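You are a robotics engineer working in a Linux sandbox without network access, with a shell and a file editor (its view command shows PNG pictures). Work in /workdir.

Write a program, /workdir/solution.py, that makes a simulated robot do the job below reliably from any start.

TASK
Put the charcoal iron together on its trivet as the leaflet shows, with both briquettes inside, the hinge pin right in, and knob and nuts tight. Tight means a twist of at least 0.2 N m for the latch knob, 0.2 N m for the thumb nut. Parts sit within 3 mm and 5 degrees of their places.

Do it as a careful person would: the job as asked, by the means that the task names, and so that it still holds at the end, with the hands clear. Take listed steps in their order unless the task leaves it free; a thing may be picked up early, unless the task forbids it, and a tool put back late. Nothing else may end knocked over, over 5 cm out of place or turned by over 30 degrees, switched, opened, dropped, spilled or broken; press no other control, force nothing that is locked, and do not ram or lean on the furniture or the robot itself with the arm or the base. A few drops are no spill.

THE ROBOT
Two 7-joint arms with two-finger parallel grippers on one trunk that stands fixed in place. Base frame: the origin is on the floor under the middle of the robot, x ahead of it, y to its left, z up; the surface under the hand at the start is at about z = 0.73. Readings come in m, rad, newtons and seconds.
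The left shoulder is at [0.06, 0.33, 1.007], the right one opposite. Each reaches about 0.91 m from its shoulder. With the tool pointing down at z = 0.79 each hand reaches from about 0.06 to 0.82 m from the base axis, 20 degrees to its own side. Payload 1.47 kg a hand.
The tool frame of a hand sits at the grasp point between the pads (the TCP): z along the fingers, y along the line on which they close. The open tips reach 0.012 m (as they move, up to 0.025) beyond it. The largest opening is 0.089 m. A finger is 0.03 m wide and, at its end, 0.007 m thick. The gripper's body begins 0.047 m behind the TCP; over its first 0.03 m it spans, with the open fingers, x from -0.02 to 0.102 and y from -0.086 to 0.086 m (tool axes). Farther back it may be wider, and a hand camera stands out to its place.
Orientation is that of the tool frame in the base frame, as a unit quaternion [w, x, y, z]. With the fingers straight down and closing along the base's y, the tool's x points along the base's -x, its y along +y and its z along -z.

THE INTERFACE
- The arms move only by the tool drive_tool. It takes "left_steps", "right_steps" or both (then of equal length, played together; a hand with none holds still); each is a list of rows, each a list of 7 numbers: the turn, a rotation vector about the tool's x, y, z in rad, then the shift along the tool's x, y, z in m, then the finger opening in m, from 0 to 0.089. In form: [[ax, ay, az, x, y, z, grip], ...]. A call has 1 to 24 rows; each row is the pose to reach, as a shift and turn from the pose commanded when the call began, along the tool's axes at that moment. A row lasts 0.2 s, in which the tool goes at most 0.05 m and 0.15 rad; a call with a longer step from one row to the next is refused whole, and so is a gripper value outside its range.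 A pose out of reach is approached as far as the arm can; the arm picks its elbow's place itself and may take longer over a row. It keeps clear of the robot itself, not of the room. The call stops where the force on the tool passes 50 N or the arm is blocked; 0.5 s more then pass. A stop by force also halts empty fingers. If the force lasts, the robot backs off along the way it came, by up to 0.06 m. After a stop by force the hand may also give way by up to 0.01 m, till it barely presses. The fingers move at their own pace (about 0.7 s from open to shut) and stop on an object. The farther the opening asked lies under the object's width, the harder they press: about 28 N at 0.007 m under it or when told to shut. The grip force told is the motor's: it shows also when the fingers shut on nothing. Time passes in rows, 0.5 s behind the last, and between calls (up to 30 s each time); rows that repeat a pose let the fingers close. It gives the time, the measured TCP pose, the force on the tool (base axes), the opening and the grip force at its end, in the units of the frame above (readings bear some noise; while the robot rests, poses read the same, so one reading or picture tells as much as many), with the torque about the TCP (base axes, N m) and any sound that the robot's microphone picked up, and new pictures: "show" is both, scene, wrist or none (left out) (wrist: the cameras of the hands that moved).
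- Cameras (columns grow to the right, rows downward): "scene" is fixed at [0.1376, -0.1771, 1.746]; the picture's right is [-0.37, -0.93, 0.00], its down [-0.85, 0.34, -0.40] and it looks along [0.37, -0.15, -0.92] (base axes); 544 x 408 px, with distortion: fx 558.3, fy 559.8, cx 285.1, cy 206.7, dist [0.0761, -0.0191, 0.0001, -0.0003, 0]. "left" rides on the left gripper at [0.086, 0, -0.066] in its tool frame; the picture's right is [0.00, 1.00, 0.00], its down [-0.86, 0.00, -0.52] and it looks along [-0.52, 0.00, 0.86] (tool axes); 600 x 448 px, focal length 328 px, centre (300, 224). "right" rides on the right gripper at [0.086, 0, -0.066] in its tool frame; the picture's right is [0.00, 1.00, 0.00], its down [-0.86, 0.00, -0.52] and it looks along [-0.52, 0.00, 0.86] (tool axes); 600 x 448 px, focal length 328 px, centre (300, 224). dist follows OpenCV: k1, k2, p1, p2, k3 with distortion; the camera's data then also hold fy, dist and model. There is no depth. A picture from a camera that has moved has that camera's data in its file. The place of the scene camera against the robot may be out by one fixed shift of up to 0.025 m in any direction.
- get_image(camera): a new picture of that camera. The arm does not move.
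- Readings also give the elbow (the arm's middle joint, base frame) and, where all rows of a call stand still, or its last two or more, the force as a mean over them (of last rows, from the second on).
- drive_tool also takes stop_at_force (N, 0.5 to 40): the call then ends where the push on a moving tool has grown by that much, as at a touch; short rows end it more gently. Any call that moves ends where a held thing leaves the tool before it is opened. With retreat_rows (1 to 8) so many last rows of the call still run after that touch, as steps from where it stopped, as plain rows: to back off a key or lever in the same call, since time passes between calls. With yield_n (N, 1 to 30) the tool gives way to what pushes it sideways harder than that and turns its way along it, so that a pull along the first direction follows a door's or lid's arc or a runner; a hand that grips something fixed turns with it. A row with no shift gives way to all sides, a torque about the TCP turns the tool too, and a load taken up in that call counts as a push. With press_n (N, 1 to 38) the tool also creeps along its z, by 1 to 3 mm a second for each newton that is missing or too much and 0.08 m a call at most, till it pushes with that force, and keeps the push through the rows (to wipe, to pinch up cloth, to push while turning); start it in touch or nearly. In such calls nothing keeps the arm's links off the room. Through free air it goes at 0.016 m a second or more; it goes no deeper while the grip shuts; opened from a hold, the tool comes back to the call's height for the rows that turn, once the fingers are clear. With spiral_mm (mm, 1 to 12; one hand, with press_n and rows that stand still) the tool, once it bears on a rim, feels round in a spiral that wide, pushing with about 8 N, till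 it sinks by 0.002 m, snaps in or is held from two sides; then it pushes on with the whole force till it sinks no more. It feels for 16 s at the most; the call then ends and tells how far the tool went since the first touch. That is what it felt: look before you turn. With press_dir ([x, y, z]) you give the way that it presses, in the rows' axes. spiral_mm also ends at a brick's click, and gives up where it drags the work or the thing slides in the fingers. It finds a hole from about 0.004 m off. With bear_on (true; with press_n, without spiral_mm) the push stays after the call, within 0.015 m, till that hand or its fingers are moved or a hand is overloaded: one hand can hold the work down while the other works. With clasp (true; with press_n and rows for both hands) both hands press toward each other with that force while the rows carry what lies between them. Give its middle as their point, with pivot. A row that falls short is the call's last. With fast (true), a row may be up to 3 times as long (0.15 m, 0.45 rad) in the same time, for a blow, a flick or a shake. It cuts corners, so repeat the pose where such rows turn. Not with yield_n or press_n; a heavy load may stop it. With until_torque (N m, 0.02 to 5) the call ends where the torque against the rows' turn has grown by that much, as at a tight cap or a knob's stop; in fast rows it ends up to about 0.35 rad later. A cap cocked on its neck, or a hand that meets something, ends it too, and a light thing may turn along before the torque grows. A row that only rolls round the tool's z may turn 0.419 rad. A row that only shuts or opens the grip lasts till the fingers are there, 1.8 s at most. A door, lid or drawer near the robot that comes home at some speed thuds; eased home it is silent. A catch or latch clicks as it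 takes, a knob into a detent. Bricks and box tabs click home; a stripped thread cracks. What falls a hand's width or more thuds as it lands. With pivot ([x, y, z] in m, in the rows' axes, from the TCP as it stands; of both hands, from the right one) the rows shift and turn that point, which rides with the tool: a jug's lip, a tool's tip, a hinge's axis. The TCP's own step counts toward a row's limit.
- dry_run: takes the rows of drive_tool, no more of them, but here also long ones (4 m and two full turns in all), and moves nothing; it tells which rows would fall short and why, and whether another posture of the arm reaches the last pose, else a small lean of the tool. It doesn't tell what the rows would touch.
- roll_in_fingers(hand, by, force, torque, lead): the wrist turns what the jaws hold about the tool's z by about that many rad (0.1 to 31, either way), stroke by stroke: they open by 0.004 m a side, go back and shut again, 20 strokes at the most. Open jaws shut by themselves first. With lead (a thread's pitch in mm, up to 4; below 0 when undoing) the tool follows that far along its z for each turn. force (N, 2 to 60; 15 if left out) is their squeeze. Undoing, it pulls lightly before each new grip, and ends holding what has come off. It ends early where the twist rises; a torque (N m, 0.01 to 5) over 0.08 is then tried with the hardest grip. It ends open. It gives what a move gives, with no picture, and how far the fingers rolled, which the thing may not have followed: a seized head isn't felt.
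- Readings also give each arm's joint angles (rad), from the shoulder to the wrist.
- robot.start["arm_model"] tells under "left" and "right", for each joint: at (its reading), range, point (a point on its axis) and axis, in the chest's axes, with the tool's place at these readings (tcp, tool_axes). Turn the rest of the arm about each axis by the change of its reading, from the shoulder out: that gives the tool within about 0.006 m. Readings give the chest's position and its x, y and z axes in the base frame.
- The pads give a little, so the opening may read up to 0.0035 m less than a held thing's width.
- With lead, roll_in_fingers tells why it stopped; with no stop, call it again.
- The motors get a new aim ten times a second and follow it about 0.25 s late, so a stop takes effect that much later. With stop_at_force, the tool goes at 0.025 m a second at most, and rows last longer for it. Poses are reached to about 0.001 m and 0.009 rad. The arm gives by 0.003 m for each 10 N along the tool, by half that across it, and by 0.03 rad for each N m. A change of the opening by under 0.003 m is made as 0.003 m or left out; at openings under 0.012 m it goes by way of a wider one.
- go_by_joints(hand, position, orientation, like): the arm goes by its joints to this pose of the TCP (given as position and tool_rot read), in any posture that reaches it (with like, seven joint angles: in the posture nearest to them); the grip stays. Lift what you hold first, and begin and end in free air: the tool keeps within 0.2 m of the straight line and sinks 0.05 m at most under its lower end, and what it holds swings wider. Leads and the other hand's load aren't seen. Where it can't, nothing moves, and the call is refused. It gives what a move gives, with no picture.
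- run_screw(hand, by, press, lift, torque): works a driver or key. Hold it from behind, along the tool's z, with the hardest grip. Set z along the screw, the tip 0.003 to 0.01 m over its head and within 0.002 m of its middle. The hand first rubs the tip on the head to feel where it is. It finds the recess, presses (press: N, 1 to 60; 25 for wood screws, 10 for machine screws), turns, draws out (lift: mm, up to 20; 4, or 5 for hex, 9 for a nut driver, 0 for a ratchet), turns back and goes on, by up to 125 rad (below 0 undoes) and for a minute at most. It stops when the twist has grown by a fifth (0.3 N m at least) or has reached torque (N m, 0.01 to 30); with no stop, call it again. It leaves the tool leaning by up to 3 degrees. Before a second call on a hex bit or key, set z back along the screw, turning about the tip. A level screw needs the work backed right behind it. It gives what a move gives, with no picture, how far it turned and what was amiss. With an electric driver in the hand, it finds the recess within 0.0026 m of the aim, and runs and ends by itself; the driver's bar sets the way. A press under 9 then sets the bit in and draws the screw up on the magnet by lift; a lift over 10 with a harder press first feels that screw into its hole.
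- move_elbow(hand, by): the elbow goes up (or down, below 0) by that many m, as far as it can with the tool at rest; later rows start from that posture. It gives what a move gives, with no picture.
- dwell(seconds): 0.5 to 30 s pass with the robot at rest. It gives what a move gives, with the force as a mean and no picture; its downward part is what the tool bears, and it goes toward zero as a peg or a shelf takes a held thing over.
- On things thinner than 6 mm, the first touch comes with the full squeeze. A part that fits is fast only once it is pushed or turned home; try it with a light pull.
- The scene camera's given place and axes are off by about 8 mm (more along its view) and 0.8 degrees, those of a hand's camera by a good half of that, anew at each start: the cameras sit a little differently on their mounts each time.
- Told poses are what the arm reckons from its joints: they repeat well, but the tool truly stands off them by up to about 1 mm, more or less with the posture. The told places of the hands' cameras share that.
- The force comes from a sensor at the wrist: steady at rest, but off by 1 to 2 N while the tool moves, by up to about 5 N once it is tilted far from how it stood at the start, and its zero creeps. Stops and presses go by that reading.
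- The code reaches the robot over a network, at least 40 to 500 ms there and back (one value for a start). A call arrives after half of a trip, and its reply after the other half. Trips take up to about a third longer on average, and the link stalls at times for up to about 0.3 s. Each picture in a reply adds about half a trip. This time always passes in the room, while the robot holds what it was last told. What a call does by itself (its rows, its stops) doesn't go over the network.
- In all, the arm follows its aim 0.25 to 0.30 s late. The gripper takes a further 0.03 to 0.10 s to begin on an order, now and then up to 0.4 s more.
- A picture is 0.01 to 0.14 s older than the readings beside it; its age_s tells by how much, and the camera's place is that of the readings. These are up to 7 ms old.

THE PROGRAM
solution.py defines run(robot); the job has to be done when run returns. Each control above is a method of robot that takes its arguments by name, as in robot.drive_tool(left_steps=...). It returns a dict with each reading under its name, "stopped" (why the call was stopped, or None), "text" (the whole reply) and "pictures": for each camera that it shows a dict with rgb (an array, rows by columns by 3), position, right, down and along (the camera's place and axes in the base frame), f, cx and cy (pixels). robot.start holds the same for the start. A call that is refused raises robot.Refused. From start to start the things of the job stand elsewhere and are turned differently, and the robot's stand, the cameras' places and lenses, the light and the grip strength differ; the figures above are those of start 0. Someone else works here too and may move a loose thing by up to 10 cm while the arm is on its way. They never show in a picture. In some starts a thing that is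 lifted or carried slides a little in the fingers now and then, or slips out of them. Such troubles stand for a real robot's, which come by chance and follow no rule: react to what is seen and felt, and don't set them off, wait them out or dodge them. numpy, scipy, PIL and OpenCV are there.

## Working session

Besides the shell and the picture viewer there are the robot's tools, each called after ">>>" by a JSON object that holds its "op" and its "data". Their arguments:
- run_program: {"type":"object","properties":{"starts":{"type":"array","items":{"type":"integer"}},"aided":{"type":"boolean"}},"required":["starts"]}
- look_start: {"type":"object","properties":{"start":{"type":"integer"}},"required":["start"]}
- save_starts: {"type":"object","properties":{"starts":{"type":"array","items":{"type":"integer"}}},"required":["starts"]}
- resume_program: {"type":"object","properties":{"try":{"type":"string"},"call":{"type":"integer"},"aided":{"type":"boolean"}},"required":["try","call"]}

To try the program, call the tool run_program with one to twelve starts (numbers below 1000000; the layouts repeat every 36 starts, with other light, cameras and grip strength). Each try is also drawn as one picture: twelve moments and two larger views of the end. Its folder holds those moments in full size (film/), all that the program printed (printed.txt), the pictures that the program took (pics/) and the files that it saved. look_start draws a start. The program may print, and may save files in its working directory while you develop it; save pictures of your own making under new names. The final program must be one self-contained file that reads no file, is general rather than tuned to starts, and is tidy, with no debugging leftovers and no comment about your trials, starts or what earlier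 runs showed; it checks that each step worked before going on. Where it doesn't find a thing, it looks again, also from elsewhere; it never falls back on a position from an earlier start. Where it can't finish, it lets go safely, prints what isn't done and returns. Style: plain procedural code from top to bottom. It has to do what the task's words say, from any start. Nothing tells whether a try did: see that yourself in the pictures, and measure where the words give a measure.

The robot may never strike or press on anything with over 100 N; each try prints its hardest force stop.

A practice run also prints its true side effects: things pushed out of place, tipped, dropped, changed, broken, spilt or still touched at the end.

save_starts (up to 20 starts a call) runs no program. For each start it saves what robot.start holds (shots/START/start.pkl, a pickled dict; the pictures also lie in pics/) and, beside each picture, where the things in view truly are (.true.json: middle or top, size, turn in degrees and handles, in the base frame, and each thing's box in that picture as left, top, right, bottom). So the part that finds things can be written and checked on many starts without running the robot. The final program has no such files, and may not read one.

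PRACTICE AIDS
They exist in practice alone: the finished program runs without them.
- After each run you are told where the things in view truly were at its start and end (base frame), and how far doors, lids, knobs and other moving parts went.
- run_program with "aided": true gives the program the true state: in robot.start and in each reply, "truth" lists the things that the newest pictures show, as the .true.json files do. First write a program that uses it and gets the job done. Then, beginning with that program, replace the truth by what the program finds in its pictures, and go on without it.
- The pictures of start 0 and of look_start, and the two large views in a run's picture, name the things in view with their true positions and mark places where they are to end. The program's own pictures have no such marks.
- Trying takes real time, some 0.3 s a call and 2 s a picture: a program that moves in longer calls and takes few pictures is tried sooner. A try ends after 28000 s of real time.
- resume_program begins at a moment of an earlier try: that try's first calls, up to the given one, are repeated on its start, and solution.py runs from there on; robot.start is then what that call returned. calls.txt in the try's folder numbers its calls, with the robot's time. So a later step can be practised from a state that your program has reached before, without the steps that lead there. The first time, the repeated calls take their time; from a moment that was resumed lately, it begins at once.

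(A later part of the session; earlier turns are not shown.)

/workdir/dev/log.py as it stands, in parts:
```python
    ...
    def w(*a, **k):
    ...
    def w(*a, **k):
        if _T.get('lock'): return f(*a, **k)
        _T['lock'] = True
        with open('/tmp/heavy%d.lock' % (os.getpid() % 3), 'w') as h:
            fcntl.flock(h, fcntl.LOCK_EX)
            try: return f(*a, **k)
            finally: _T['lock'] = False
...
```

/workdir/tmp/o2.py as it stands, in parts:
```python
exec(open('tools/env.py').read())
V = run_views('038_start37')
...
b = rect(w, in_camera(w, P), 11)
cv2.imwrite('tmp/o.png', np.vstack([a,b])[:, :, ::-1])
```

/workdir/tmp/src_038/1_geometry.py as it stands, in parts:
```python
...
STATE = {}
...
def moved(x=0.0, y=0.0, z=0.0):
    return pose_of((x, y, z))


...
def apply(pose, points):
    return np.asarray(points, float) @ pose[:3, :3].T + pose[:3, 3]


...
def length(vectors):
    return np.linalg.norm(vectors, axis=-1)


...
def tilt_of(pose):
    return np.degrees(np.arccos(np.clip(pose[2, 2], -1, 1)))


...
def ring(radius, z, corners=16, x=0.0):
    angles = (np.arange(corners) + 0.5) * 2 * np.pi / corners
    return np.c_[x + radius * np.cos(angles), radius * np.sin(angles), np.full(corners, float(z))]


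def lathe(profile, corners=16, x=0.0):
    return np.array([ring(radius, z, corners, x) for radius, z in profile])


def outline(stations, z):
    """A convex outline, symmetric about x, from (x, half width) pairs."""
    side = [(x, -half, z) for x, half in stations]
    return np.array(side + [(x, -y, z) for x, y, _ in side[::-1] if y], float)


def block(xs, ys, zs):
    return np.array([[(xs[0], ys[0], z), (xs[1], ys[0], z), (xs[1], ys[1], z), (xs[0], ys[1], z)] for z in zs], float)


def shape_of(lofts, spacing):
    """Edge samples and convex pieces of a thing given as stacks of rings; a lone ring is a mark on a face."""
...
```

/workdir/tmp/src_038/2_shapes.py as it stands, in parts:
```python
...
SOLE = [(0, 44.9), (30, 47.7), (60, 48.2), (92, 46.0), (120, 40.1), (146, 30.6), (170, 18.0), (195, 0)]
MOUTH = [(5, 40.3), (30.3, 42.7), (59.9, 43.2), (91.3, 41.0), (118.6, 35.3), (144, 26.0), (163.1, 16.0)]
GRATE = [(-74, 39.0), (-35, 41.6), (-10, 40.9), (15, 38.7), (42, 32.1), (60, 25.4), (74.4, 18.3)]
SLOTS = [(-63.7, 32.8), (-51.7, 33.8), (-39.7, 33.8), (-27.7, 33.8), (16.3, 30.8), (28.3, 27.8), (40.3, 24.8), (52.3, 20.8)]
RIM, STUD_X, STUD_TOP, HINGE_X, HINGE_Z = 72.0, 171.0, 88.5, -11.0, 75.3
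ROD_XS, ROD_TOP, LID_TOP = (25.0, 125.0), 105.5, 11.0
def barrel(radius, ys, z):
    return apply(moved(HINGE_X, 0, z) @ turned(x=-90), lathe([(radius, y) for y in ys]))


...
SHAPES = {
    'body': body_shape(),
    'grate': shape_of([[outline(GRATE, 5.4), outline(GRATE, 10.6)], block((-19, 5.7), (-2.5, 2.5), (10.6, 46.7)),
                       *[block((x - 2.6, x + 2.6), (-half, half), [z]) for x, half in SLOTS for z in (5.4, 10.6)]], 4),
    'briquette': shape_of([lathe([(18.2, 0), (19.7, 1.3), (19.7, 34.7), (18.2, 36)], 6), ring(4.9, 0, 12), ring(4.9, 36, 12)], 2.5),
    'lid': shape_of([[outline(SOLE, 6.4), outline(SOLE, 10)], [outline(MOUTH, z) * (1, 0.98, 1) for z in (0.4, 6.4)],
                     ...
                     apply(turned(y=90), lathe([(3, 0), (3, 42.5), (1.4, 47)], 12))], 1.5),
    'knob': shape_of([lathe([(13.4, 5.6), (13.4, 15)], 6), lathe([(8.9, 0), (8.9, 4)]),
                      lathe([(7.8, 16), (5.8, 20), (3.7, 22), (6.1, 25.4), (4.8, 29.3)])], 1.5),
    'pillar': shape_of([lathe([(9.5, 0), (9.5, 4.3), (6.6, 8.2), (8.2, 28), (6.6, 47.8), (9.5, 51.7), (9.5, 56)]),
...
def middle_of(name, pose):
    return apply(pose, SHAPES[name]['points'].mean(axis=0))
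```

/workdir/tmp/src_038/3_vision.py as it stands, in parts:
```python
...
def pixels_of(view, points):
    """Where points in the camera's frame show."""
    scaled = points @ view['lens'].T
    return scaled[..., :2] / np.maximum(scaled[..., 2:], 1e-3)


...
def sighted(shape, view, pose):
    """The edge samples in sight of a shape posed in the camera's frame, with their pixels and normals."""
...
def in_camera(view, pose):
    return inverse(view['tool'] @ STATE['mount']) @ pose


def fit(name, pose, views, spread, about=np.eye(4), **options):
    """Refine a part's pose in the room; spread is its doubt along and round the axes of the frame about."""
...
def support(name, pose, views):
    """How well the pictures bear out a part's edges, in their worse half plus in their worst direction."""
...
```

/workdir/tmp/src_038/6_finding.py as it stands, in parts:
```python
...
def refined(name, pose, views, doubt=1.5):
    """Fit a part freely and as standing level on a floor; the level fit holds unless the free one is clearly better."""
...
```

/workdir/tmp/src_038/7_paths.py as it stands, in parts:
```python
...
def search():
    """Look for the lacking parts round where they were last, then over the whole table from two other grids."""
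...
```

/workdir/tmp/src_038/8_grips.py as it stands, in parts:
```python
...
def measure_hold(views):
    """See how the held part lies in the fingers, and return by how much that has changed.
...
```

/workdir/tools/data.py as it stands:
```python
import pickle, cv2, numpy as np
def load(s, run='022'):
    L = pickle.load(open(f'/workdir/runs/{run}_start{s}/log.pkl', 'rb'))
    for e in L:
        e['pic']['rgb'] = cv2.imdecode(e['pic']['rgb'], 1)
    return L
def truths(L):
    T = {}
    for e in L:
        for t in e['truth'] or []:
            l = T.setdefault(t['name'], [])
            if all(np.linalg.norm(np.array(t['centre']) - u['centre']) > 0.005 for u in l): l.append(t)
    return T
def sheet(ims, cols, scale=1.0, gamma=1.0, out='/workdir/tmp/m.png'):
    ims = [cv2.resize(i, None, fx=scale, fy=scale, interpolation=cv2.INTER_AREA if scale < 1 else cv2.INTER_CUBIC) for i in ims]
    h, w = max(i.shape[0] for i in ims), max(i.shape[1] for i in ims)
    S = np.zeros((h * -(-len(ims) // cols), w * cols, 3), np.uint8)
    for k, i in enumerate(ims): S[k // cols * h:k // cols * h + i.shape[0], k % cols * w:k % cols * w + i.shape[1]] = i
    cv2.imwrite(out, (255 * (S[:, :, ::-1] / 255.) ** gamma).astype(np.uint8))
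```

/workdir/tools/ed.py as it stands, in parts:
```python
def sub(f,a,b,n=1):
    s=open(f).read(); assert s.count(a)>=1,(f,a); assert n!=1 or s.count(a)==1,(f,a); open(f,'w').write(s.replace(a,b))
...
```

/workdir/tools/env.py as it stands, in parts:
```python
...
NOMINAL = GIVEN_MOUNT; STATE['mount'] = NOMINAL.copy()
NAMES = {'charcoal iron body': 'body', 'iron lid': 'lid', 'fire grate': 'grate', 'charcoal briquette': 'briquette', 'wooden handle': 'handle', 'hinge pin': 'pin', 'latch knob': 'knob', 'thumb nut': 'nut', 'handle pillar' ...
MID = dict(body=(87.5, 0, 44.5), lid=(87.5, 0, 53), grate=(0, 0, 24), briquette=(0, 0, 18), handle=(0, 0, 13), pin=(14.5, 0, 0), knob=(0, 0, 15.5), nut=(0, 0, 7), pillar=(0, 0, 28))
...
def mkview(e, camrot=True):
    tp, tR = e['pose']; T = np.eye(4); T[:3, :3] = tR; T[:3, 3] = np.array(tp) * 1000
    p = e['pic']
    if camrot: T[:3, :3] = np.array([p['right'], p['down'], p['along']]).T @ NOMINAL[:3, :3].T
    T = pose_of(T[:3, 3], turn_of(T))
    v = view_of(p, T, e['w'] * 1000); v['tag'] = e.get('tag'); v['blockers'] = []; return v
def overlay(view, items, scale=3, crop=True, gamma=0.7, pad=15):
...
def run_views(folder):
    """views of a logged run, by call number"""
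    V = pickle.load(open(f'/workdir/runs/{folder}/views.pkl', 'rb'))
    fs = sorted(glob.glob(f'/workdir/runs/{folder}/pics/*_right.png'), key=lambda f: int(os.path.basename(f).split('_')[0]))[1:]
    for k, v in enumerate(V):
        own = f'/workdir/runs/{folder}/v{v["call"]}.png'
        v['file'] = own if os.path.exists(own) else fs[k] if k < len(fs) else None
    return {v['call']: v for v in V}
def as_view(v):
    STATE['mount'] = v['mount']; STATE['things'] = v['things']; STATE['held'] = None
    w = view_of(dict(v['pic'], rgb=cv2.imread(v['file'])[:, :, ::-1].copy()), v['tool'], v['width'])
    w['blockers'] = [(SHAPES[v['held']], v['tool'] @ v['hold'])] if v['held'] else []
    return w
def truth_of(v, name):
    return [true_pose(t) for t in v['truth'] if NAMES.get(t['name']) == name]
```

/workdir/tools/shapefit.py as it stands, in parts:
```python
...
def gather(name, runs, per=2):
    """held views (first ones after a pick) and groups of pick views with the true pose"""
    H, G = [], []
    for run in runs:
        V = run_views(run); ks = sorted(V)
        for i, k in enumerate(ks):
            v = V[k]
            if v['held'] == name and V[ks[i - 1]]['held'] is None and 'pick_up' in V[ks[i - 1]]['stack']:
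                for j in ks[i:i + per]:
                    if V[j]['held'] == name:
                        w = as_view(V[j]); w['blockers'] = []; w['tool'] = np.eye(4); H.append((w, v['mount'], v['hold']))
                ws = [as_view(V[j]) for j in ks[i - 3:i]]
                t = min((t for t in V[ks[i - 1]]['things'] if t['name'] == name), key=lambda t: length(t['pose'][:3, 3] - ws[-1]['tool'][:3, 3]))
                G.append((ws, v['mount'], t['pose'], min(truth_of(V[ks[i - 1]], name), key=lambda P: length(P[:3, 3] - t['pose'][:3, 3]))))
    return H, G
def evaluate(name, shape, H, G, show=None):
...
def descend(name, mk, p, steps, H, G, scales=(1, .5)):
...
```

```bash
cd /workdir && sed -n '/==== 10/,$p' runs/038_start46/trace.txt | grep -v -e ASTRAY -e sight_iron -e ELBOW -e 'search for' | cut -c1-150 | head -24; grep -n DROP runs/038_start46/trace.txt; sed -n '/==== 5/,/==== 6/p' runs/038_start46/trace.txt | grep -v -e ASTRAY -e sight_iron -e ELBOW -e 'search for' | cut -c1-150 | head -64
```

```text
1220  2006 carry_out ==== 10 nut
1220  2006 plan_grip -> NONE
1220  2006 plan_grip -> NONE
1220  2006 in_the_way -> of nut: []
1220  2006 plan_grip -> NONE
1220  2006 plan_shove -> nut tool [ 337.3 -241.8  764.5] y118.2 t43.2 by [76.6 64.3  0. ]
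1223  2024 sight -> [ 367.9 -230.3  745.6] y7.5 t89.8 s0.22 err [ -36.2   51.6 -167.4] dy-0.5 truetilt 0
1226  2029 sight -> [ 367.4 -232.6  740.4] y7.2 t89.1 s0.16 err [ -36.7   49.3 -172.5] dy0.2 truetilt 0
1226  2029 plan_grip -> NONE
1226  2029 plan_shove -> nut tool [ 340.1 -226.3  759.5] y283.7 t26.7 by [122.2  44.5   0. ]
1230  2042 sight SETBACK it isn't where it was
1243  2061 search -> nut [535.5 119.2 743.4] y-171.4 t170.4 s0.34 err [ 125.3  399.4 -176.5] dy-0.4 truetilt 0 lacking: 
1243  2061 plan_grip -> nut tool [539.2 108.1 759.7] y293.4 t46.2 w40 hold [-3.6 -0.  19.7] lean 125.0 side -0.0
1246  2079 sight -> [534.8 119.1 739.8] y-171.0 t165.3 s0.12 err [ 125.6  400.4 -179.9] dy0.0 truetilt 0
1249  2084 sight SETBACK it isn't where it was
1264  2104 search -> nut [528.2 108.6 747.2] y146.7 t146.1 s0.34 err [ 120.5  387.4 -171.7] dy-0.3 truetilt 0 lacking: 
1264  2104 plan_grip -> nut tool [538.3  95.5 760. ] y314.2 t57.4 w40 hold [-2.  -0.  20.9] lean 90.0 side 0.0
1267  2126 sight -> [524.9 110.5 744.3] y147.2 t148.2 s0.22 err [ 117.5  390.6 -174.6] dy0.2 truetilt 0
1268  2128 LEANT the right wrist leant on something, up to 4 N
1269  2130 LEANT the right wrist leant on something, up to 16 N|stops so far: 1|stopped in row 8 (right hand): the ar
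1270  2132 LEANT the right wrist leant on something, up to 18 N|stops so far: 1
1271  2133 sight -> [524.2 111.7 742.9] y149.7 t156.7 s0.20 err [ 116.   392.5 -176.5] dy-0.3 truetilt 0
1271  2133 plan_grip -> nut tool [532.5 108.7 758.9] y167.4 t12.6 w40 hold [-5.2  0.  17.5] lean -145.0 side 0.0
1276  2144 sight SETBACK it isn't where it was
66: 137   252 DROP lid [ 533.  -260.4  803.9] y-93.5 t0.2
91: 194   348 DROP pin [ 423.4 -619.8  809.1] y0.0 t0.2
114: 253   453 DROP knob [ 392.4 -506.3  842.2] y8.1 t0.3
271:1010  1610 DROP pillar [ 323.2 -460.6  823.4] y5.4 t0.2
322:1118  1815 DROP nut [ 351.7 -437.   899.5] y9.2 t0.4
 241   430 carry_out ==== 5 knob
 241   430 plan_grip -> knob tool [ 423.8 -559.4  764.1] y196.7 t0.0 w40 hold [ 0.  -0.  27.9] lean 0.0 side -0.0
 243   437 sight -> [ 423.4 -559.   736.4] y46.6 t0.0 s0.68 err [-0.6 -0.  -1.1] dy-0.4 truetilt 0
 245   439 sight -> [ 423.5 -558.9  736.6] y46.2 t0.0 s0.96 err [-0.5  0.1 -0.9] dy-0.8 truetilt 0
 247   443 sight -> [ 423.6 -558.9  736.5] y46.3 t0.0 s0.92 err [-0.4  0.1 -1. ] dy-0.7 truetilt 0
 251   450 pick_up -> w26.2 hold [-0.4 -0.  28.1] lean 0.0 side 0.0
 252   451 measure_hold -> [-0.3 -0.  28.3] lean -0.5 side -0.0 s0.72 err [ 0.4  0.4 -1.4] dy-0.8 truetilt 0
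 253   453 DROP knob [ 392.4 -506.3  842.2] y8.1 t0.3
 267   472 search -> knob [ 390.4 -532.9  735. ] y63.1 t7.0 s0.34 err [ 1.2  4.5 -0.6] dy-3.9 truetilt 90 lacking: 
 267   472 plan_grip -> knob tool [ 387.8 -530.   766.7] y213.2 t7.0 w40 hold [ 0.  -0.  31.9] lean 0.0 side -0.0
 269   488 sight -> [ 390.5 -533.2  737. ] y75.0 t8.2 s0.31 err [1.7 4.8 1.3] dy8.0 truetilt 90
 271   490 sight -> [ 390.5 -532.8  738.6] y73.4 t8.5 s0.26 err [1.9 5.5 2.9] dy6.4 truetilt 90
 271   490 plan_grip -> knob tool [ 389.4 -528.5  768.2] y223.9 t8.5 w40 hold [ 0.  -0.  29.9] lean 0.0 side -0.0
 273   493 sight -> [ 390.8 -532.8  738.8] y74.0 t9.3 s0.26 err [2.1 5.6 3.1] dy7.0 truetilt 90
 275   496 sight -> [ 390.8 -533.   738.6] y73.8 t9.7 s0.27 err [2.  5.5 2.9] dy6.8 truetilt 90
 277   500 sight -> [ 390.7 -532.8  739.1] y72.7 t9.8 s0.19 err [2.1 5.8 3.4] dy5.7 truetilt 90
 281   507 pick_up -> w28.3 hold [-0.7  0.  30.1] lean 0.0 side 0.0
 282   508 measure_hold -> [-1.  -0.5 30.1] lean -0.2 side 0.0 s0.17 err [1.3 5.8 3.1] dy5.8 truetilt 90
 287   517 measure_hold -> [-1.  -0.5 29.9] lean 0.1 side 0.0 s0.17 err [ 4.8 -1.7  3.7] dy17.8 truetilt 98
 290   524 measure_hold -> [-1.  -0.5 30. ] lean -0.1 side 0.0 s0.15 err [ 4.1 -2.1  3.8] dy18.0 truetilt 98
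 356   608 work_in -> short 5.0 calls 66 moved [ 1.6 -0.6  0.1]
 357   609 measure_hold -> [-1.2 -0.5 30.1] lean -0.2 side -0.0 s0.15 err [ 3.8 -2.4  3.3] dy14.5 truetilt 97
 361   615 measure_hold -> [ 2.1 -1.  24.8] lean -4.9 side 0.0 s0.22 err [ 7.3 -5.9  8.4] dy13.9 truetilt 97
 364   622 measure_hold -> [ 2.2 -1.  24.7] lean -4.9 side 0.0 s0.18 err [ 6.  -5.6  9.5] dy19.6 truetilt 101
 365   624 measure_hold -> [ 2.2 -1.  24.8] lean -4.9 side 0.0 s0.19 err [ 7.  -5.6  9.4] dy19.6 truetilt 101
 365   624 set_down start
 369   637 feel -> 10.9 F [ 0.  -0.5  0. ]
 370   638 let_go F [ 0.1 -0.3 -0.8] T 0.0
 372   641 plan_grip -> knob tool [ 474.5 -164.   756.3] y150.0 t0.0 w40 hold [ 0.  -0.  27.9] lean 0.0 side -0.0
 374   644 sight -> [ 474.7 -172.   726.9] y10.2 t7.8 s0.22 err [ 6.6  2.8 -0.8] dy16.2 truetilt 90
 377   648 sight -> [ 471.7 -172.2  728.4] y27.2 t0.0 s0.24 err [4.7 0.8 0.9] dy-26.8 truetilt 90
 377   648 plan_grip -> knob tool [ 471.7 -172.2  756.3] y237.2 t0.0 w40 hold [ 0.   0.  27.9] lean 0.0 side -0.0
 379   652 sight -> [ 470.2 -176.6  725.7] y21.4 t4.8 s0.23 err [ 3.4 -2.3 -1.8] dy27.4 truetilt 90
 382   656 sight -> [ 470.3 -176.   725.2] y21.3 t1.8 s0.24 err [ 3.7 -2.9 -2.3] dy27.3 truetilt 90
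 382   656 plan_grip -> knob tool [ 471.2 -175.7  755.1] y231.2 t1.8 w40 hold [ 0.   0.  29.9] lean 0.0 side -0.0
 384   659 sight -> [ 470.3 -175.2  725.2] y21.1 t3.6 s0.15 err [ 3.8 -3.1 -2.4] dy27.1 truetilt 90
 387   662 sight -> [ 471.3 -175.   726. ] y20.4 t3.7 s0.14 err [ 4.2 -3.  -1.5] dy26.4 truetilt 90
 389   666 sight -> [ 471.7 -175.1  728. ] y19.3 t0.0 s0.15 err [ 4.7 -2.1  0.5] dy25.3 truetilt 90
 392   672 let_go F [ 0.2 -0.2 -0.4] T 0.0
 394   675 pick_up SETBACK the fingers didn't close on it
 394   675 plan_grip -> knob tool [ 471.7 -175.1  756. ] y289.3 t0.0 w40 hold [ 0.   0.  27.9] lean 0.0 side 0.0
 396   679 sight -> [ 478.5 -173.5  728.6] y31.2 t7.2 s0.29 err [ 6.7 -0.2  1. ] dy-27.8 truetilt 90
 399   683 sight -> [ 478.8 -173.1  729. ] y30.5 t8.3 s0.15 err [6.8 0.1 1.3] dy-28.5 truetilt 90
 399   683 plan_grip -> knob tool [ 474.8 -174.7  758.6] y120.5 t8.3 w40 hold [ 0.  -0.  29.9] lean 0.0 side -0.0
 402   691 sight -> [ 476.9 -173.6  728.9] y27.2 t0.0 s0.19 err [6.9 0.4 1.4] dy28.2 truetilt 90
 404   693 sight -> [ 476.9 -171.3  728.3] y42.9 t0.0 s0.20 err [6.9 2.7 0.8] dy-16.1 truetilt 90
 404   693 plan_grip -> knob tool [ 476.9 -171.3  756.3] y132.9 t0.0 w40 hold [ 0.  -0.  27.9] lean 0.0 side -0.0
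 406   696 sight -> [ 475.4 -172.8  728.2] y45.5 t0.0 s0.20 err [5.4 1.2 0.7] dy-13.5 truetilt 90
 409   699 sight -> [ 473.6 -175.1  729.2] y64.7 t10.4 s0.23 err [5.4 1.  1.5] dy5.7 truetilt 90
 411   704 sight -> [ 473.8 -176.3  729.1] y67.6 t12.0 s0.16 err [5.6 0.4 1.3] dy8.6 truetilt 90
 414   709 feel -> 2.6 F [ 0.1 -0.5  0.5]
 417   713 pick_up -> w28.3 hold [-0.1  0.  31.7] lean 0.0 side 0.0
 418   714 measure_hold -> [-1.3 -0.1 31.5] lean 0.2 side 0.0 s0.14 err [4.5 0.6 1.2] dy8.5 truetilt 90
 422   722 measure_hold -> [-1.4 -0.2 31.5] lean 0.2 side 0.0 s0.13 err [ 3.3 -2.2  2.4] dy8.6 truetilt 96
 425   729 measure_hold -> [-1.4 -0.1 31.6] lean 0.2 side 0.0 s0.15 err [ 3.2 -2.   2. ] dy9.1 truetilt 96
 491   823 work_in -> short 1.9 calls 66 moved [ 1.8 -1.7 -3.2]
 492   824 measure_hold -> [-1.4 -0.2 31.7] lean -0.0 side 0.0 s0.14 err [ 3.1 -1.6  1.4] dy9.1 truetilt 94
 496   830 measure_hold -> [-1.5 -0.2 31.7] lean -0.1 side 0.0 s0.14 err [ 3.1 -1.5  2. ] dy9.6 truetilt 94
 499   838 measure_hold -> [-3.5 -0.2 33.8] lean -5.0 side -0.0 s0.18 err [ 2.5 -1.1 -0.2] dy9.8 truetilt 94
 500   839 measure_hold -> [-3.5 -0.3 33.8] lean -4.9 side -0.0 s0.15 err [ 2.6 -1.1 -0.2] dy9.8 truetilt 94
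 500   839 set_down start
 505   854 feel -> 4.9 F [-0.2  0.3 -0.2]
 506   855 let_go F [ 0.2 -0.1 -0.7] T -0.01
 508   858 plan_grip -> knob tool [ 476.1 -164.9  756.3] y150.0 t0.0 w40 hold [ 0.  -0.  27.9] lean 0.0 side -0.0
```

```bash
cd /workdir && cat > tmp/o3.py <<'E'
exec(open('tools/env.py').read())
rows=[]
for run, calls in (('038_start43', (756,758,760,765)), ('038_start43', (835,837,839,844)), ('038_start4', (665,668,675,680)), ('038_start4', (693,696,703,709))):
    V = run_views(run); ks = sorted(V); ims=[]
    for c in calls:
        v = V[c]; w = as_view(v)
        nxt = V[ks[ks.index(c)+1]]
        if v['held']: P = v['tool'] @ v['hold']
        else: P = min((t['pose'] for t in nxt['things'] if t['name']=='nut'), key=lambda P: length(P[:2,3]-v['tool'][:2,3]))
        cam = in_camera(w, P); px = pixels_of(w, middle_of('nut', cam)); r = 22*328/cam[2,3]
        M = np.array([[150/r,0,150-150/r*px[0]],[0,150/r,150-150/r*px[1]]])
        ims.append(cv2.warpAffine((255*(w['rgb']/255.)**0.8).astype(np.uint8), M, (300,300), flags=cv2.INTER_CUBIC))
    rows.append(np.hstack(ims))
cv2.imwrite('tmp/o.png', np.vstack(rows)[:, :, ::-1])
E
python3 tmp/o3.py
```

```text
(no output)
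```

View /workdir/tmp/o.png

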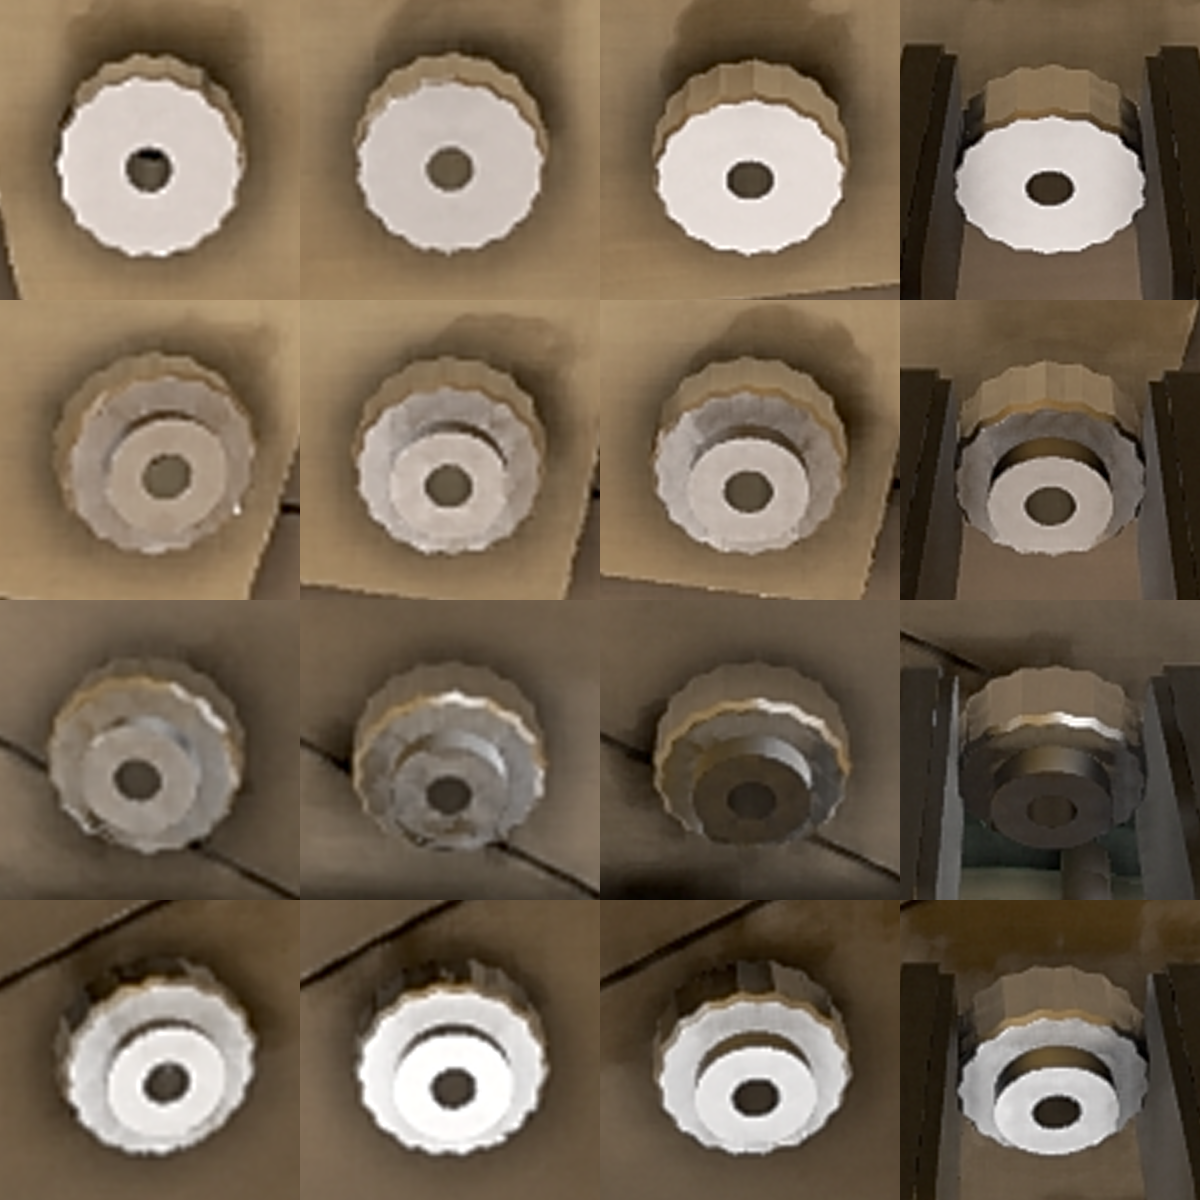

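```bash
cd /workdir
cat > tmp/o4.py <<'E'
exec(open('tools/env.py').read())
rows=[]
for run, calls in (('038_start46', (269,271,277,282)), ('038_start46', (374,377,389,418)), ('038_start42', (351,354,361,366)), ('038_start42', (382,385,393,399))):
    V = run_views(run); ks = sorted(V); ims=[]
    for c in calls:
        v = V[c]; w = as_view(v)
        t = [t for t in v['truth'] if t['name']=='latch knob'][0]
        cam = in_camera(w, moved(*1000*np.array(t['centre']))); px = pixels_of(w, cam[:3,3]); r = 27*328/cam[2,3]
        M = np.array([[150/r,0,150-150/r*px[0]],[0,150/r,150-150/r*px[1]]])
        im = cv2.warpAffine((255*(w['rgb']/255.)**0.8).astype(np.uint8), M, (300,300), flags=cv2.INTER_CUBIC)
        if run.endswith('42'):
            nxt = V[ks[ks.index(c)+1]]
            P = v['tool'] @ nxt['hold'] if v['held'] else [t['pose'] for t in nxt['things'] if t['name']=='knob'][0]
            w['blockers']=[]
            for p in sighted(SHAPES['knob'], w, in_camera(w, P))[1]: cv2.circle(im, tuple(np.rint(M @ [*p,1]).astype(int)), 1, (0,255,0), -1)
        ims.append(im)
    rows.append(np.hstack(ims))
print(t)
cv2.imwrite('tmp/o.png', np.vstack(rows)[:, :, ::-1])
E
python3 tmp/o4.py
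```

```text
{'name': 'latch knob', 'centre': [0.473, -0.087, 0.763], 'size': [0.027, 0.027, 0.031], 'yaw': -119.0, 'tilt': 90, 'foot_top_z': [0.747, 0.779]}
```

View /workdir/tmp/o.png

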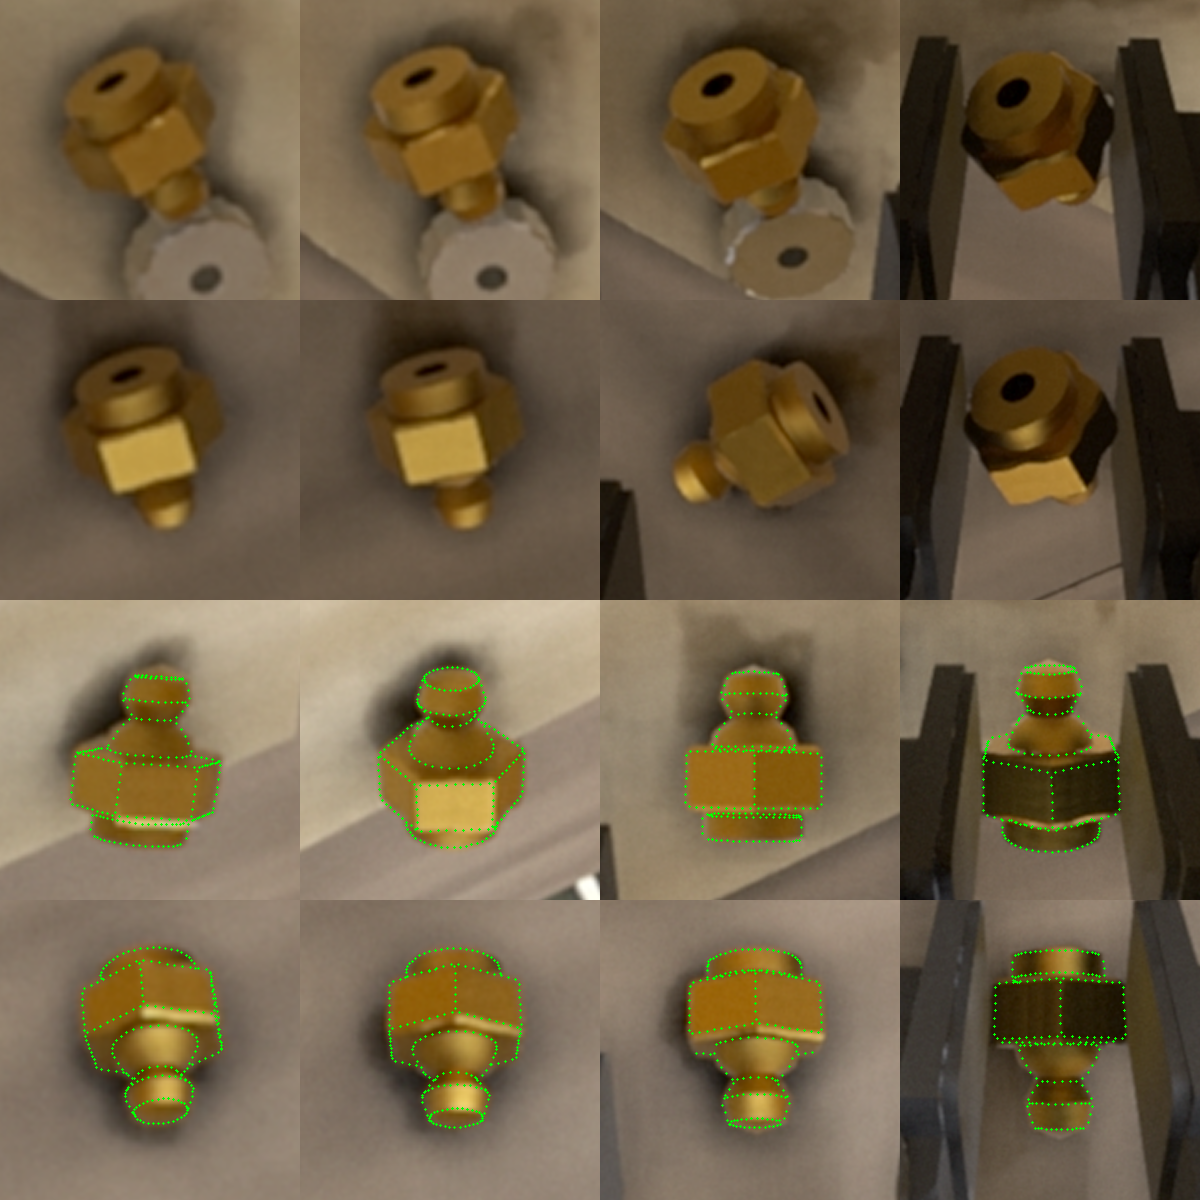

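```bash
cd /workdir && cat tools/ed.py && cat > tools/groups.py <<'E'
"""tmp/groups.pkl: the look sequences of all logged approaches"""
exec(open('/workdir/tools/env.py').read())
out = []
for folder in sorted(glob.glob('/workdir/runs/03[3-9]_start*') + glob.glob('/workdir/runs/0[4-9]*_start*')):
    run = os.path.basename(folder)
    if not os.path.exists(folder + '/views.pkl'): continue
    V = run_views(run); ks = sorted(V); cur = None
    for k in ks:
        v = V[k]
        if 'approach' in v['stack'] and v['truth'] and v['file']:
            c = [(length(np.cross(t['tried'][-1][:3, 3] - v['tool'][:3, 3], v['tool'][:3, 2])), i) for i, t in enumerate(v['things']) if t.get('tried') and not t.get('lost') and not t.get('placed')]
            if not c: continue
            i = min(c)[1]; t = v['things'][i]
            if cur is None or cur['index'] != i or cur['ntried'] != len(t['tried']):
                mid = apply(t['pose'], MID[t['name']])
                tr = [x for x in v['truth'] if NAMES.get(x['name']) == t['name']]
                tr = min(tr, key=lambda x: length(1000 * np.array(x['centre']) - mid)) if tr else None
                d = length(1000 * np.array(tr['centre']) - mid) if tr else 999
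                cur = dict(run=run, index=i, ntried=len(t['tried']), name=t['name'], calls=[], truth=tr, dist=d, tilt=tilt_of(t['pose']), score=t['score'], found='lost' in t)
                out.append(cur)
            cur['calls'].append(k)
        else: cur = None
    tr = open(folder + '/trace.txt').read()
    import re
    m = re.search(r'table (\S+) side (\S+) clar (\S+)', tr)
    col = None
    for s in sorted(glob.glob(folder + '/state*.pkl'))[:1]:
        st = pickle.load(open(s, 'rb'))['state']
        for g in out:
            if g['run'] == run: g['state'] = {k: st[k] for k in ('table', 'side', 'clarity', 'table colour', 'area', 'shoulder')}
pickle.dump(out, open('/workdir/tmp/groups.pkl', 'wb'))
from collections import Counter
print(len(out), Counter((g['name'], 'ghost' if g['dist'] > 20 else 'odd' if g['truth']['tilt'] > 10 else 'up') for g in out))
E
python3 tools/groups.py; du -sh runs; df -h /workdir | tail -1
```

```text
def sub(f,a,b,n=1):
    s=open(f).read(); assert s.count(a)>=1,(f,a); assert n!=1 or s.count(a)==1,(f,a); open(f,'w').write(s.replace(a,b))
def cut(f,a,b,new):
    s=open(f).read(); i=s.index(a); j=s.index(b,i) if b else len(s); open(f,'w').write(s[:i]+new+s[j:])
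401 Counter({('briquette', 'up'): 58, ('nut', 'up'): 57, ('pillar', 'up'): 41, ('knob', 'up'): 39, ('pin', 'odd'): 30, ('nut', 'odd'): 30, ('knob', 'odd'): 26, ('grate', 'up'): 21, ('nut', 'ghost'): 21, ('lid', 'up'): 19, ('briquette', 'odd'): 15, ('pillar', 'odd'): 13, ('handle', 'up'): 13, ('grate', 'ghost'): 8, ('briquette', 'ghost'): 4, ('knob', 'ghost'): 2, ('pin', 'ghost'): 1, ('pillar', 'ghost'): 1, ('grate', 'odd'): 1, ('lid', 'odd'): 1})
3.6G	runs
/dev/vda        252G  5.1G   77G   7% /
```

```bash
cd /workdir && cat > tmp/lidfit.py <<'E'
exec(open('/workdir/tools/shapefit.py').read())
runs = [os.path.basename(f) for f in sorted(glob.glob('runs/03[578]_start*'))]
H, G = gather('lid', [r for r in runs if r != '038_start37'], per=1)
H2, G2 = gather('lid', ['038_start37'], per=1); H += H2[1:2]; G += G2[:2]
print(len(H), len(G))
base = [[outline(SOLE, 6.4), outline(SOLE, 10)], [outline(MOUTH, z) * (1, 0.98, 1) for z in (0.4, 6.4)],
        *[ring(3.25, z, 12, STUD_X) for z in (6.2, 10.2)], barrel(8.4, (-12.6, 12.6), 9.1),
        block((59.6, 92.2), (-5.7, 5.7), (10, 29)), *[lathe([(2.8, 10), (2.8, 105)], 12, x) for x in ROD_XS]]
evaluate('lid', shape_of(base, 4), H, G, 'old')
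def mk(dy, rear, z, front):
    B = [(rear, 37.6 + dy), (30.5, 39.7 + dy), (59.8, 40.2 + dy), (90.9, 38 + dy), (117.8, 32.4 + dy), (142.8, 23.2 + dy), (front, 17.2 + dy)]
    return shape_of(base + [outline(B, z)], 4)
for dy in (-0.5, 0, 0.5, 1.0):
    for rear in (7.6, 8.2):
        evaluate('lid', mk(dy, rear, 11, 154.5), H, G, (dy, rear))
descend('lid', mk, (0, 8, 11, 154.5), (0.3, 0.3, 0.5, 0.5), H, G, scales=(1,))
E
time python3 tmp/lidfit.py
```

```text
0 0
old held nan nan nan table nan nan
(-0.5, 7.6) held nan nan nan table nan nan
(-0.5, 8.2) held nan nan nan table nan nan
(0, 7.6) held nan nan nan table nan nan
(0, 8.2) held nan nan nan table nan nan
(0.5, 7.6) held nan nan nan table nan nan
(0.5, 8.2) held nan nan nan table nan nan
(1.0, 7.6) held nan nan nan table nan nan
(1.0, 8.2) held nan nan nan table nan nan
[  0.    8.   11.  154.5] held nan nan nan table nan nan
Still running in the background as job /tmp/bash_jobs.1000/7ada8a06c78c (pid 11275).
numpy/_core/fromnumeric.py:3860: RuntimeWarning: Mean of empty slice.
  return _methods._mean(a, axis=axis, dtype=dtype,
numpy/_core/_methods.py:144: RuntimeWarning: invalid value encountered in scalar divide
  ret = ret.dtype.type(ret / rcount)
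numpy/_core/_methods.py:222: RuntimeWarning: Degrees of freedom <= 0 for slice
  ret = _var(a, axis=axis, dtype=dtype, out=out, ddof=ddof,
numpy/_core/_methods.py:180: RuntimeWarning: invalid value encountered in divide
  arrmean = um.true_divide(arrmean, div, out=arrmean,
numpy/_core/_methods.py:214: RuntimeWarning: invalid value encountered in scalar divide
  ret = ret.dtype.type(ret / rcount)
```

```bash
cd /workdir && kill -- -$(cat /tmp/bash_jobs.1000/7ada8a06c78c/pid); sed -i "s/'pick_up' in V\[ks\[i - 1\]\]\['stack'\]/'approach' in V[ks[i - 1]]['stack']/" tools/shapefit.py && time timeout 500 python3 tmp/lidfit.py 2>&1 | tail -15
```

```text
17 18
old held 0.52 [ 0.55  0.08  0.2  -0.39] [0.73 0.09 0.46 0.67] table 0.63 [-2.64  0.28  3.34]
(-0.5, 7.6) held 0.77 [ 0.79  0.04 -0.13 -0.21] [0.83 0.05 1.18 1.02] table 0.66 [-2.63  0.26  3.25]
(-0.5, 8.2) held 0.77 [ 0.74  0.03 -0.16 -0.18] [0.79 0.07 1.16 1.  ] table 0.70 [-2.63  0.27  3.16]
(0, 7.6) held 0.69 [ 0.24  0.05  0.13 -0.12] [0.73 0.16 1.25 1.01] table 0.62 [-2.62  0.23  3.29]
(0, 8.2) held 0.69 [ 0.3   0.05  0.13 -0.12] [0.73 0.16 1.26 1.  ] table 0.65 [-2.61  0.22  3.13]
(0.5, 7.6) held 0.78 [ 0.22  0.05 -0.37  0.11] [0.62 0.08 1.16 0.84] table 0.66 [-2.61  0.25  3.59]
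(0.5, 8.2) held 0.79 [ 0.27  0.04 -0.37  0.08] [0.58 0.08 1.13 0.83] table 0.68 [-2.62  0.24  3.44]
(1.0, 7.6) held 0.68 [ 0.05  0.05  0.37 -0.36] [0.66 0.12 1.4  1.01] table 0.64 [-2.64  0.29  3.18]
(1.0, 8.2) held 0.68 [ 0.28  0.07  0.31 -0.47] [0.66 0.07 1.36 1.11] table 0.67 [-2.65  0.27  3.05]
[  0.    8.   11.  154.5] held 0.69 [ 0.2   0.05  0.11 -0.06] [0.77 0.16 1.26 1.  ] table 0.63 [-2.61  0.27  3.19]
[  0.6   8.6  11.  154.5] held 0.81 [ 0.38  0.04 -0.25  0.01] [0.7  0.07 1.18 0.87] table 0.71 [-2.62  0.3   3.37]
real	0m25.982s
user	0m47.231s
sys	0m1.604s
```

```bash
cd /workdir && cat > tmp/lidfit.py <<'E'
exec(open('/workdir/tools/shapefit.py').read())
runs = [os.path.basename(f) for f in sorted(glob.glob('runs/03[578]_start*'))]
H, G = gather('lid', [r for r in runs if r != '038_start37'], per=1)
H2, G2 = gather('lid', ['038_start37'], per=1); H += H2[1:2]; G += G2[:2]
base = [[outline(SOLE, 6.4), outline(SOLE, 10)], [outline(MOUTH, z) * (1, 0.98, 1) for z in (0.4, 6.4)],
        *[ring(3.25, z, 12, STUD_X) for z in (6.2, 10.2)], barrel(8.4, (-12.6, 12.6), 9.1),
        block((59.6, 92.2), (-5.7, 5.7), (10, 29)), *[lathe([(2.8, 10), (2.8, 105)], 12, x) for x in ROD_XS]]
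def mk(dy, r1, r2, z1, z2, front):
    B = lambda rear: [(rear, 37.6 + dy), (30.5, 39.7 + dy), (59.8, 40.2 + dy), (90.9, 38 + dy), (117.8, 32.4 + dy), (142.8, 23.2 + dy), (front, 17.2 + dy)]
    return shape_of(base + [outline(B(r1), z1), outline(B(r2), z2)], 4)
for p in ((0, 8.4, 6.3, 10.3, 12, 154.5), (0, 8.4, 7.6, 10.3, 12, 154.5), (-0.3, 8.4, 6.3, 10.3, 12.5, 154.5)):
    evaluate('lid', mk(*p), H, G, p)
descend('lid', mk, (0, 8.4, 6.3, 10.3, 12, 154.5), (0.2, 0.3, 0.3, 0.4, 0.4, 0.5), H, G, scales=(1,.5))
descend('lid', mk, (0, 8.4, 7.6, 10.3, 12, 154.5), (0.2, 0.3, 0.3, 0.4, 0.4, 0.5), H, G, scales=(1,.5))
E
time timeout 500 python3 tmp/lidfit.py 2>&1 | tail -15; grep -h -A8 "==== 3" runs/03[578]_start*/trace.txt | head -0; for f in runs/03[578]_start*/trace.txt; do sed -n '/==== 3/,/==== 4/p' $f | grep -m1 work_in; done | cut -c12-
```

```text
(0, 8.4, 6.3, 10.3, 12, 154.5) held 0.78 [ 0.44  0.1   0.19 -0.42] [0.78 0.07 0.5  0.61] table 0.66 [-2.61  0.21  3.33]
(0, 8.4, 7.6, 10.3, 12, 154.5) held 0.79 [ 0.43  0.1   0.19 -0.39] [0.79 0.09 0.51 0.65] table 0.69 [-2.61  0.22  3.41]
(-0.3, 8.4, 6.3, 10.3, 12.5, 154.5) held 0.77 [ 0.87  0.03 -0.35 -0.31] [1.03 0.07 1.12 1.09] table 0.66 [-2.62  0.26  3.34]
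[  0.    8.4   6.3  10.3  12.  154.5] held 0.78 [ 0.44  0.1   0.19 -0.42] [0.78 0.07 0.5  0.61] table 0.66 [-2.61  0.21  3.33]
[  0.    8.4   6.9   9.9  12.8 154.5] held 0.84 [ 0.64  0.05 -0.12 -0.17] [0.72 0.06 1.32 1.11] table 0.67 [-2.63  0.23  3.37]
[  0.    8.4   6.9   9.9  12.8 154.5] held 0.84 [ 0.64  0.05 -0.12 -0.17] [0.72 0.06 1.32 1.11] table 0.67 [-2.63  0.23  3.37]
[  0.    8.4   7.6  10.3  12.  154.5] held 0.79 [ 0.43  0.1   0.19 -0.39] [0.79 0.09 0.51 0.65] table 0.69 [-2.61  0.22  3.41]
[  0.    8.4   7.6   9.9  12.8 154.5] held 0.85 [ 0.4   0.08 -0.12 -0.01] [0.78 0.07 1.28 1.  ] table 0.70 [-2.63  0.23  3.37]
[  0.     7.95   7.45   9.9   12.8  154.5 ] held 0.87 [ 0.34  0.06 -0.15  0.09] [0.74 0.06 1.29 1.01] table 0.70 [-2.63  0.22  3.3 ]
work_in -> short 0.0 calls 3 moved [-0.  -0.4 -7.9]
work_in -> short 0.0 calls 3 moved [ 0.4 -0.4 -7.6]
work_in -> short 0.0 calls 3 moved [ 0.  -0.6 -7.6]
work_in -> short 0.0 calls 3 moved [-0.   0.1 -8.5]
work_in -> short 0.0 calls 3 moved [-0.   0.1 -7.8]
work_in -> short 0.0 calls 3 moved [-0.1 -0.3 -7.7]
work_in -> short 0.0 calls 3 moved [-0.3  0.4 -8.1]
work_in -> short 1.7 calls 66 moved [ 1.6 -0.5 -3.1]
work_in -> short 0.0 calls 3 moved [ 0.1  0.7 -8.3]
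work_in -> short 0.0 calls 3 moved [ 0.  -0.2 -8.1]
work_in -> short 0.0 calls 3 moved [-0.2  0.4 -7.8]
work_in -> short 0.0 calls 3 moved [-0.4 -0.1 -8.2]
real	1m32.011s
user	2m52.119s
sys	0m8.034s
```

```bash
cd /workdir && python3 - <<'E'
exec(open('tools/ed.py').read())
sub('src/2_shapes.py', "GRATE = [", "BEAD = [(8, 37.6), (30.5, 39.7), (59.8, 40.2), (90.9, 38), (117.8, 32.4), (142.8, 23.2), (154.5, 17.2)]\nGRATE = [")
sub('src/2_shapes.py', "                     *[ring(3.25, z, 12, STUD_X) for z in (6.2, 10.2)], barrel(8.4, (-12.6, 12.6), 9.1),\n",
 "                     outline(BEAD, 10.3) + (0.4, 0, 0), outline(BEAD, 12) - (0.4, 0, 0),\n                     *[ring(3.25, z, 12, STUD_X) for z in (6.2, 10.2)], barrel(8.4, (-12.6, 12.6), 9.1),\n")
sub('src/2_shapes.py', "lathe([(8.9, 0), (8.9, 4)]),\n", "lathe([(8.9, 0), (8.9, 4)]), ring(2.8, 0, 12),\n")
E
cat > tmp/t1.py <<'E'
exec(open('tools/env.py').read())
V = run_views('038_start37')
good = V[211]['hold']; bad = V[215]['hold']
for c in (140, 207, 209, 211, 214):
    w = as_view(V[c]); STATE.update(held=dict(name='lid'), hold=good, gripped=good)
    ch = measure_hold([w]); w2 = [dict(w, tool=np.eye(4), blockers=())]
    print(c, STATE['hold'][:3,3], 'support %.2f' % support('lid', STATE['hold'], w2), 'bad %.2f' % support('lid', fit('lid', bad, w2, (1,.2,1,.1,1,.3)), w2))
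for c in (236, 243, 574):
    w = as_view(V[c]); h = V[c]['hold']; STATE.update(held=dict(name='lid'), hold=h, gripped=h)
    ch = measure_hold([w]); w2 = [dict(w, tool=np.eye(4), blockers=())]
    print(c, h[:3,3], STATE['hold'][:3,3], 'support %.2f' % support('lid', STATE['hold'], w2))
for cs in ((225,), (225,228), (225,228,230)):
    ws = [as_view(V[c]) for c in cs]; STATE['table'] = 728.3; STATE['table colour'] = np.array([120,100,80.])
    t = [t for t in V[225]['things'] if t['name']=='lid'][0]
    P, s = refined('lid', t['pose'], ws, 2.5)
    print(cs, t['pose'][:3,3], P[:3,3], tilt_of(P), s, truth_of(V[225], 'lid')[0][:3,3])
E
python3 tmp/t1.py
```

```text
140 [75.84  0.1  39.09] support 0.69 bad 0.51
207 [76.05  0.12 38.78] support 0.72 bad 0.47
209 [76.    0.13 38.87] support 0.72 bad 0.55
211 [76.06  0.14 38.74] support 0.76 bad 0.51
214 [76.04  0.13 38.89] support 0.80 bad 0.55
236 [76.08  0.   39.1 ] [76.25  0.05 39.53] support 0.51
243 [76.19 -0.01 39.79] [76.74  0.08 39.81] support 0.52
574 [76.17  0.29 39.71] [76.72  0.34 39.53] support 0.55
(225,) [593.95   1.02 728.29] [597.42   1.95 729.47] 2.4980248825403657 0.17556959739618316 [602.5   2.  730. ]
(225, 228) [593.95   1.02 728.29] [595.96   1.3  729.5 ] 2.492500918124788 0.20023134718857116 [602.5   2.  730. ]
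(225, 228, 230) [593.95   1.02 728.29] [602.2    0.93 728.54] 0.003171601439611455 0.44464727134006554 [602.5   2.  730. ]
```

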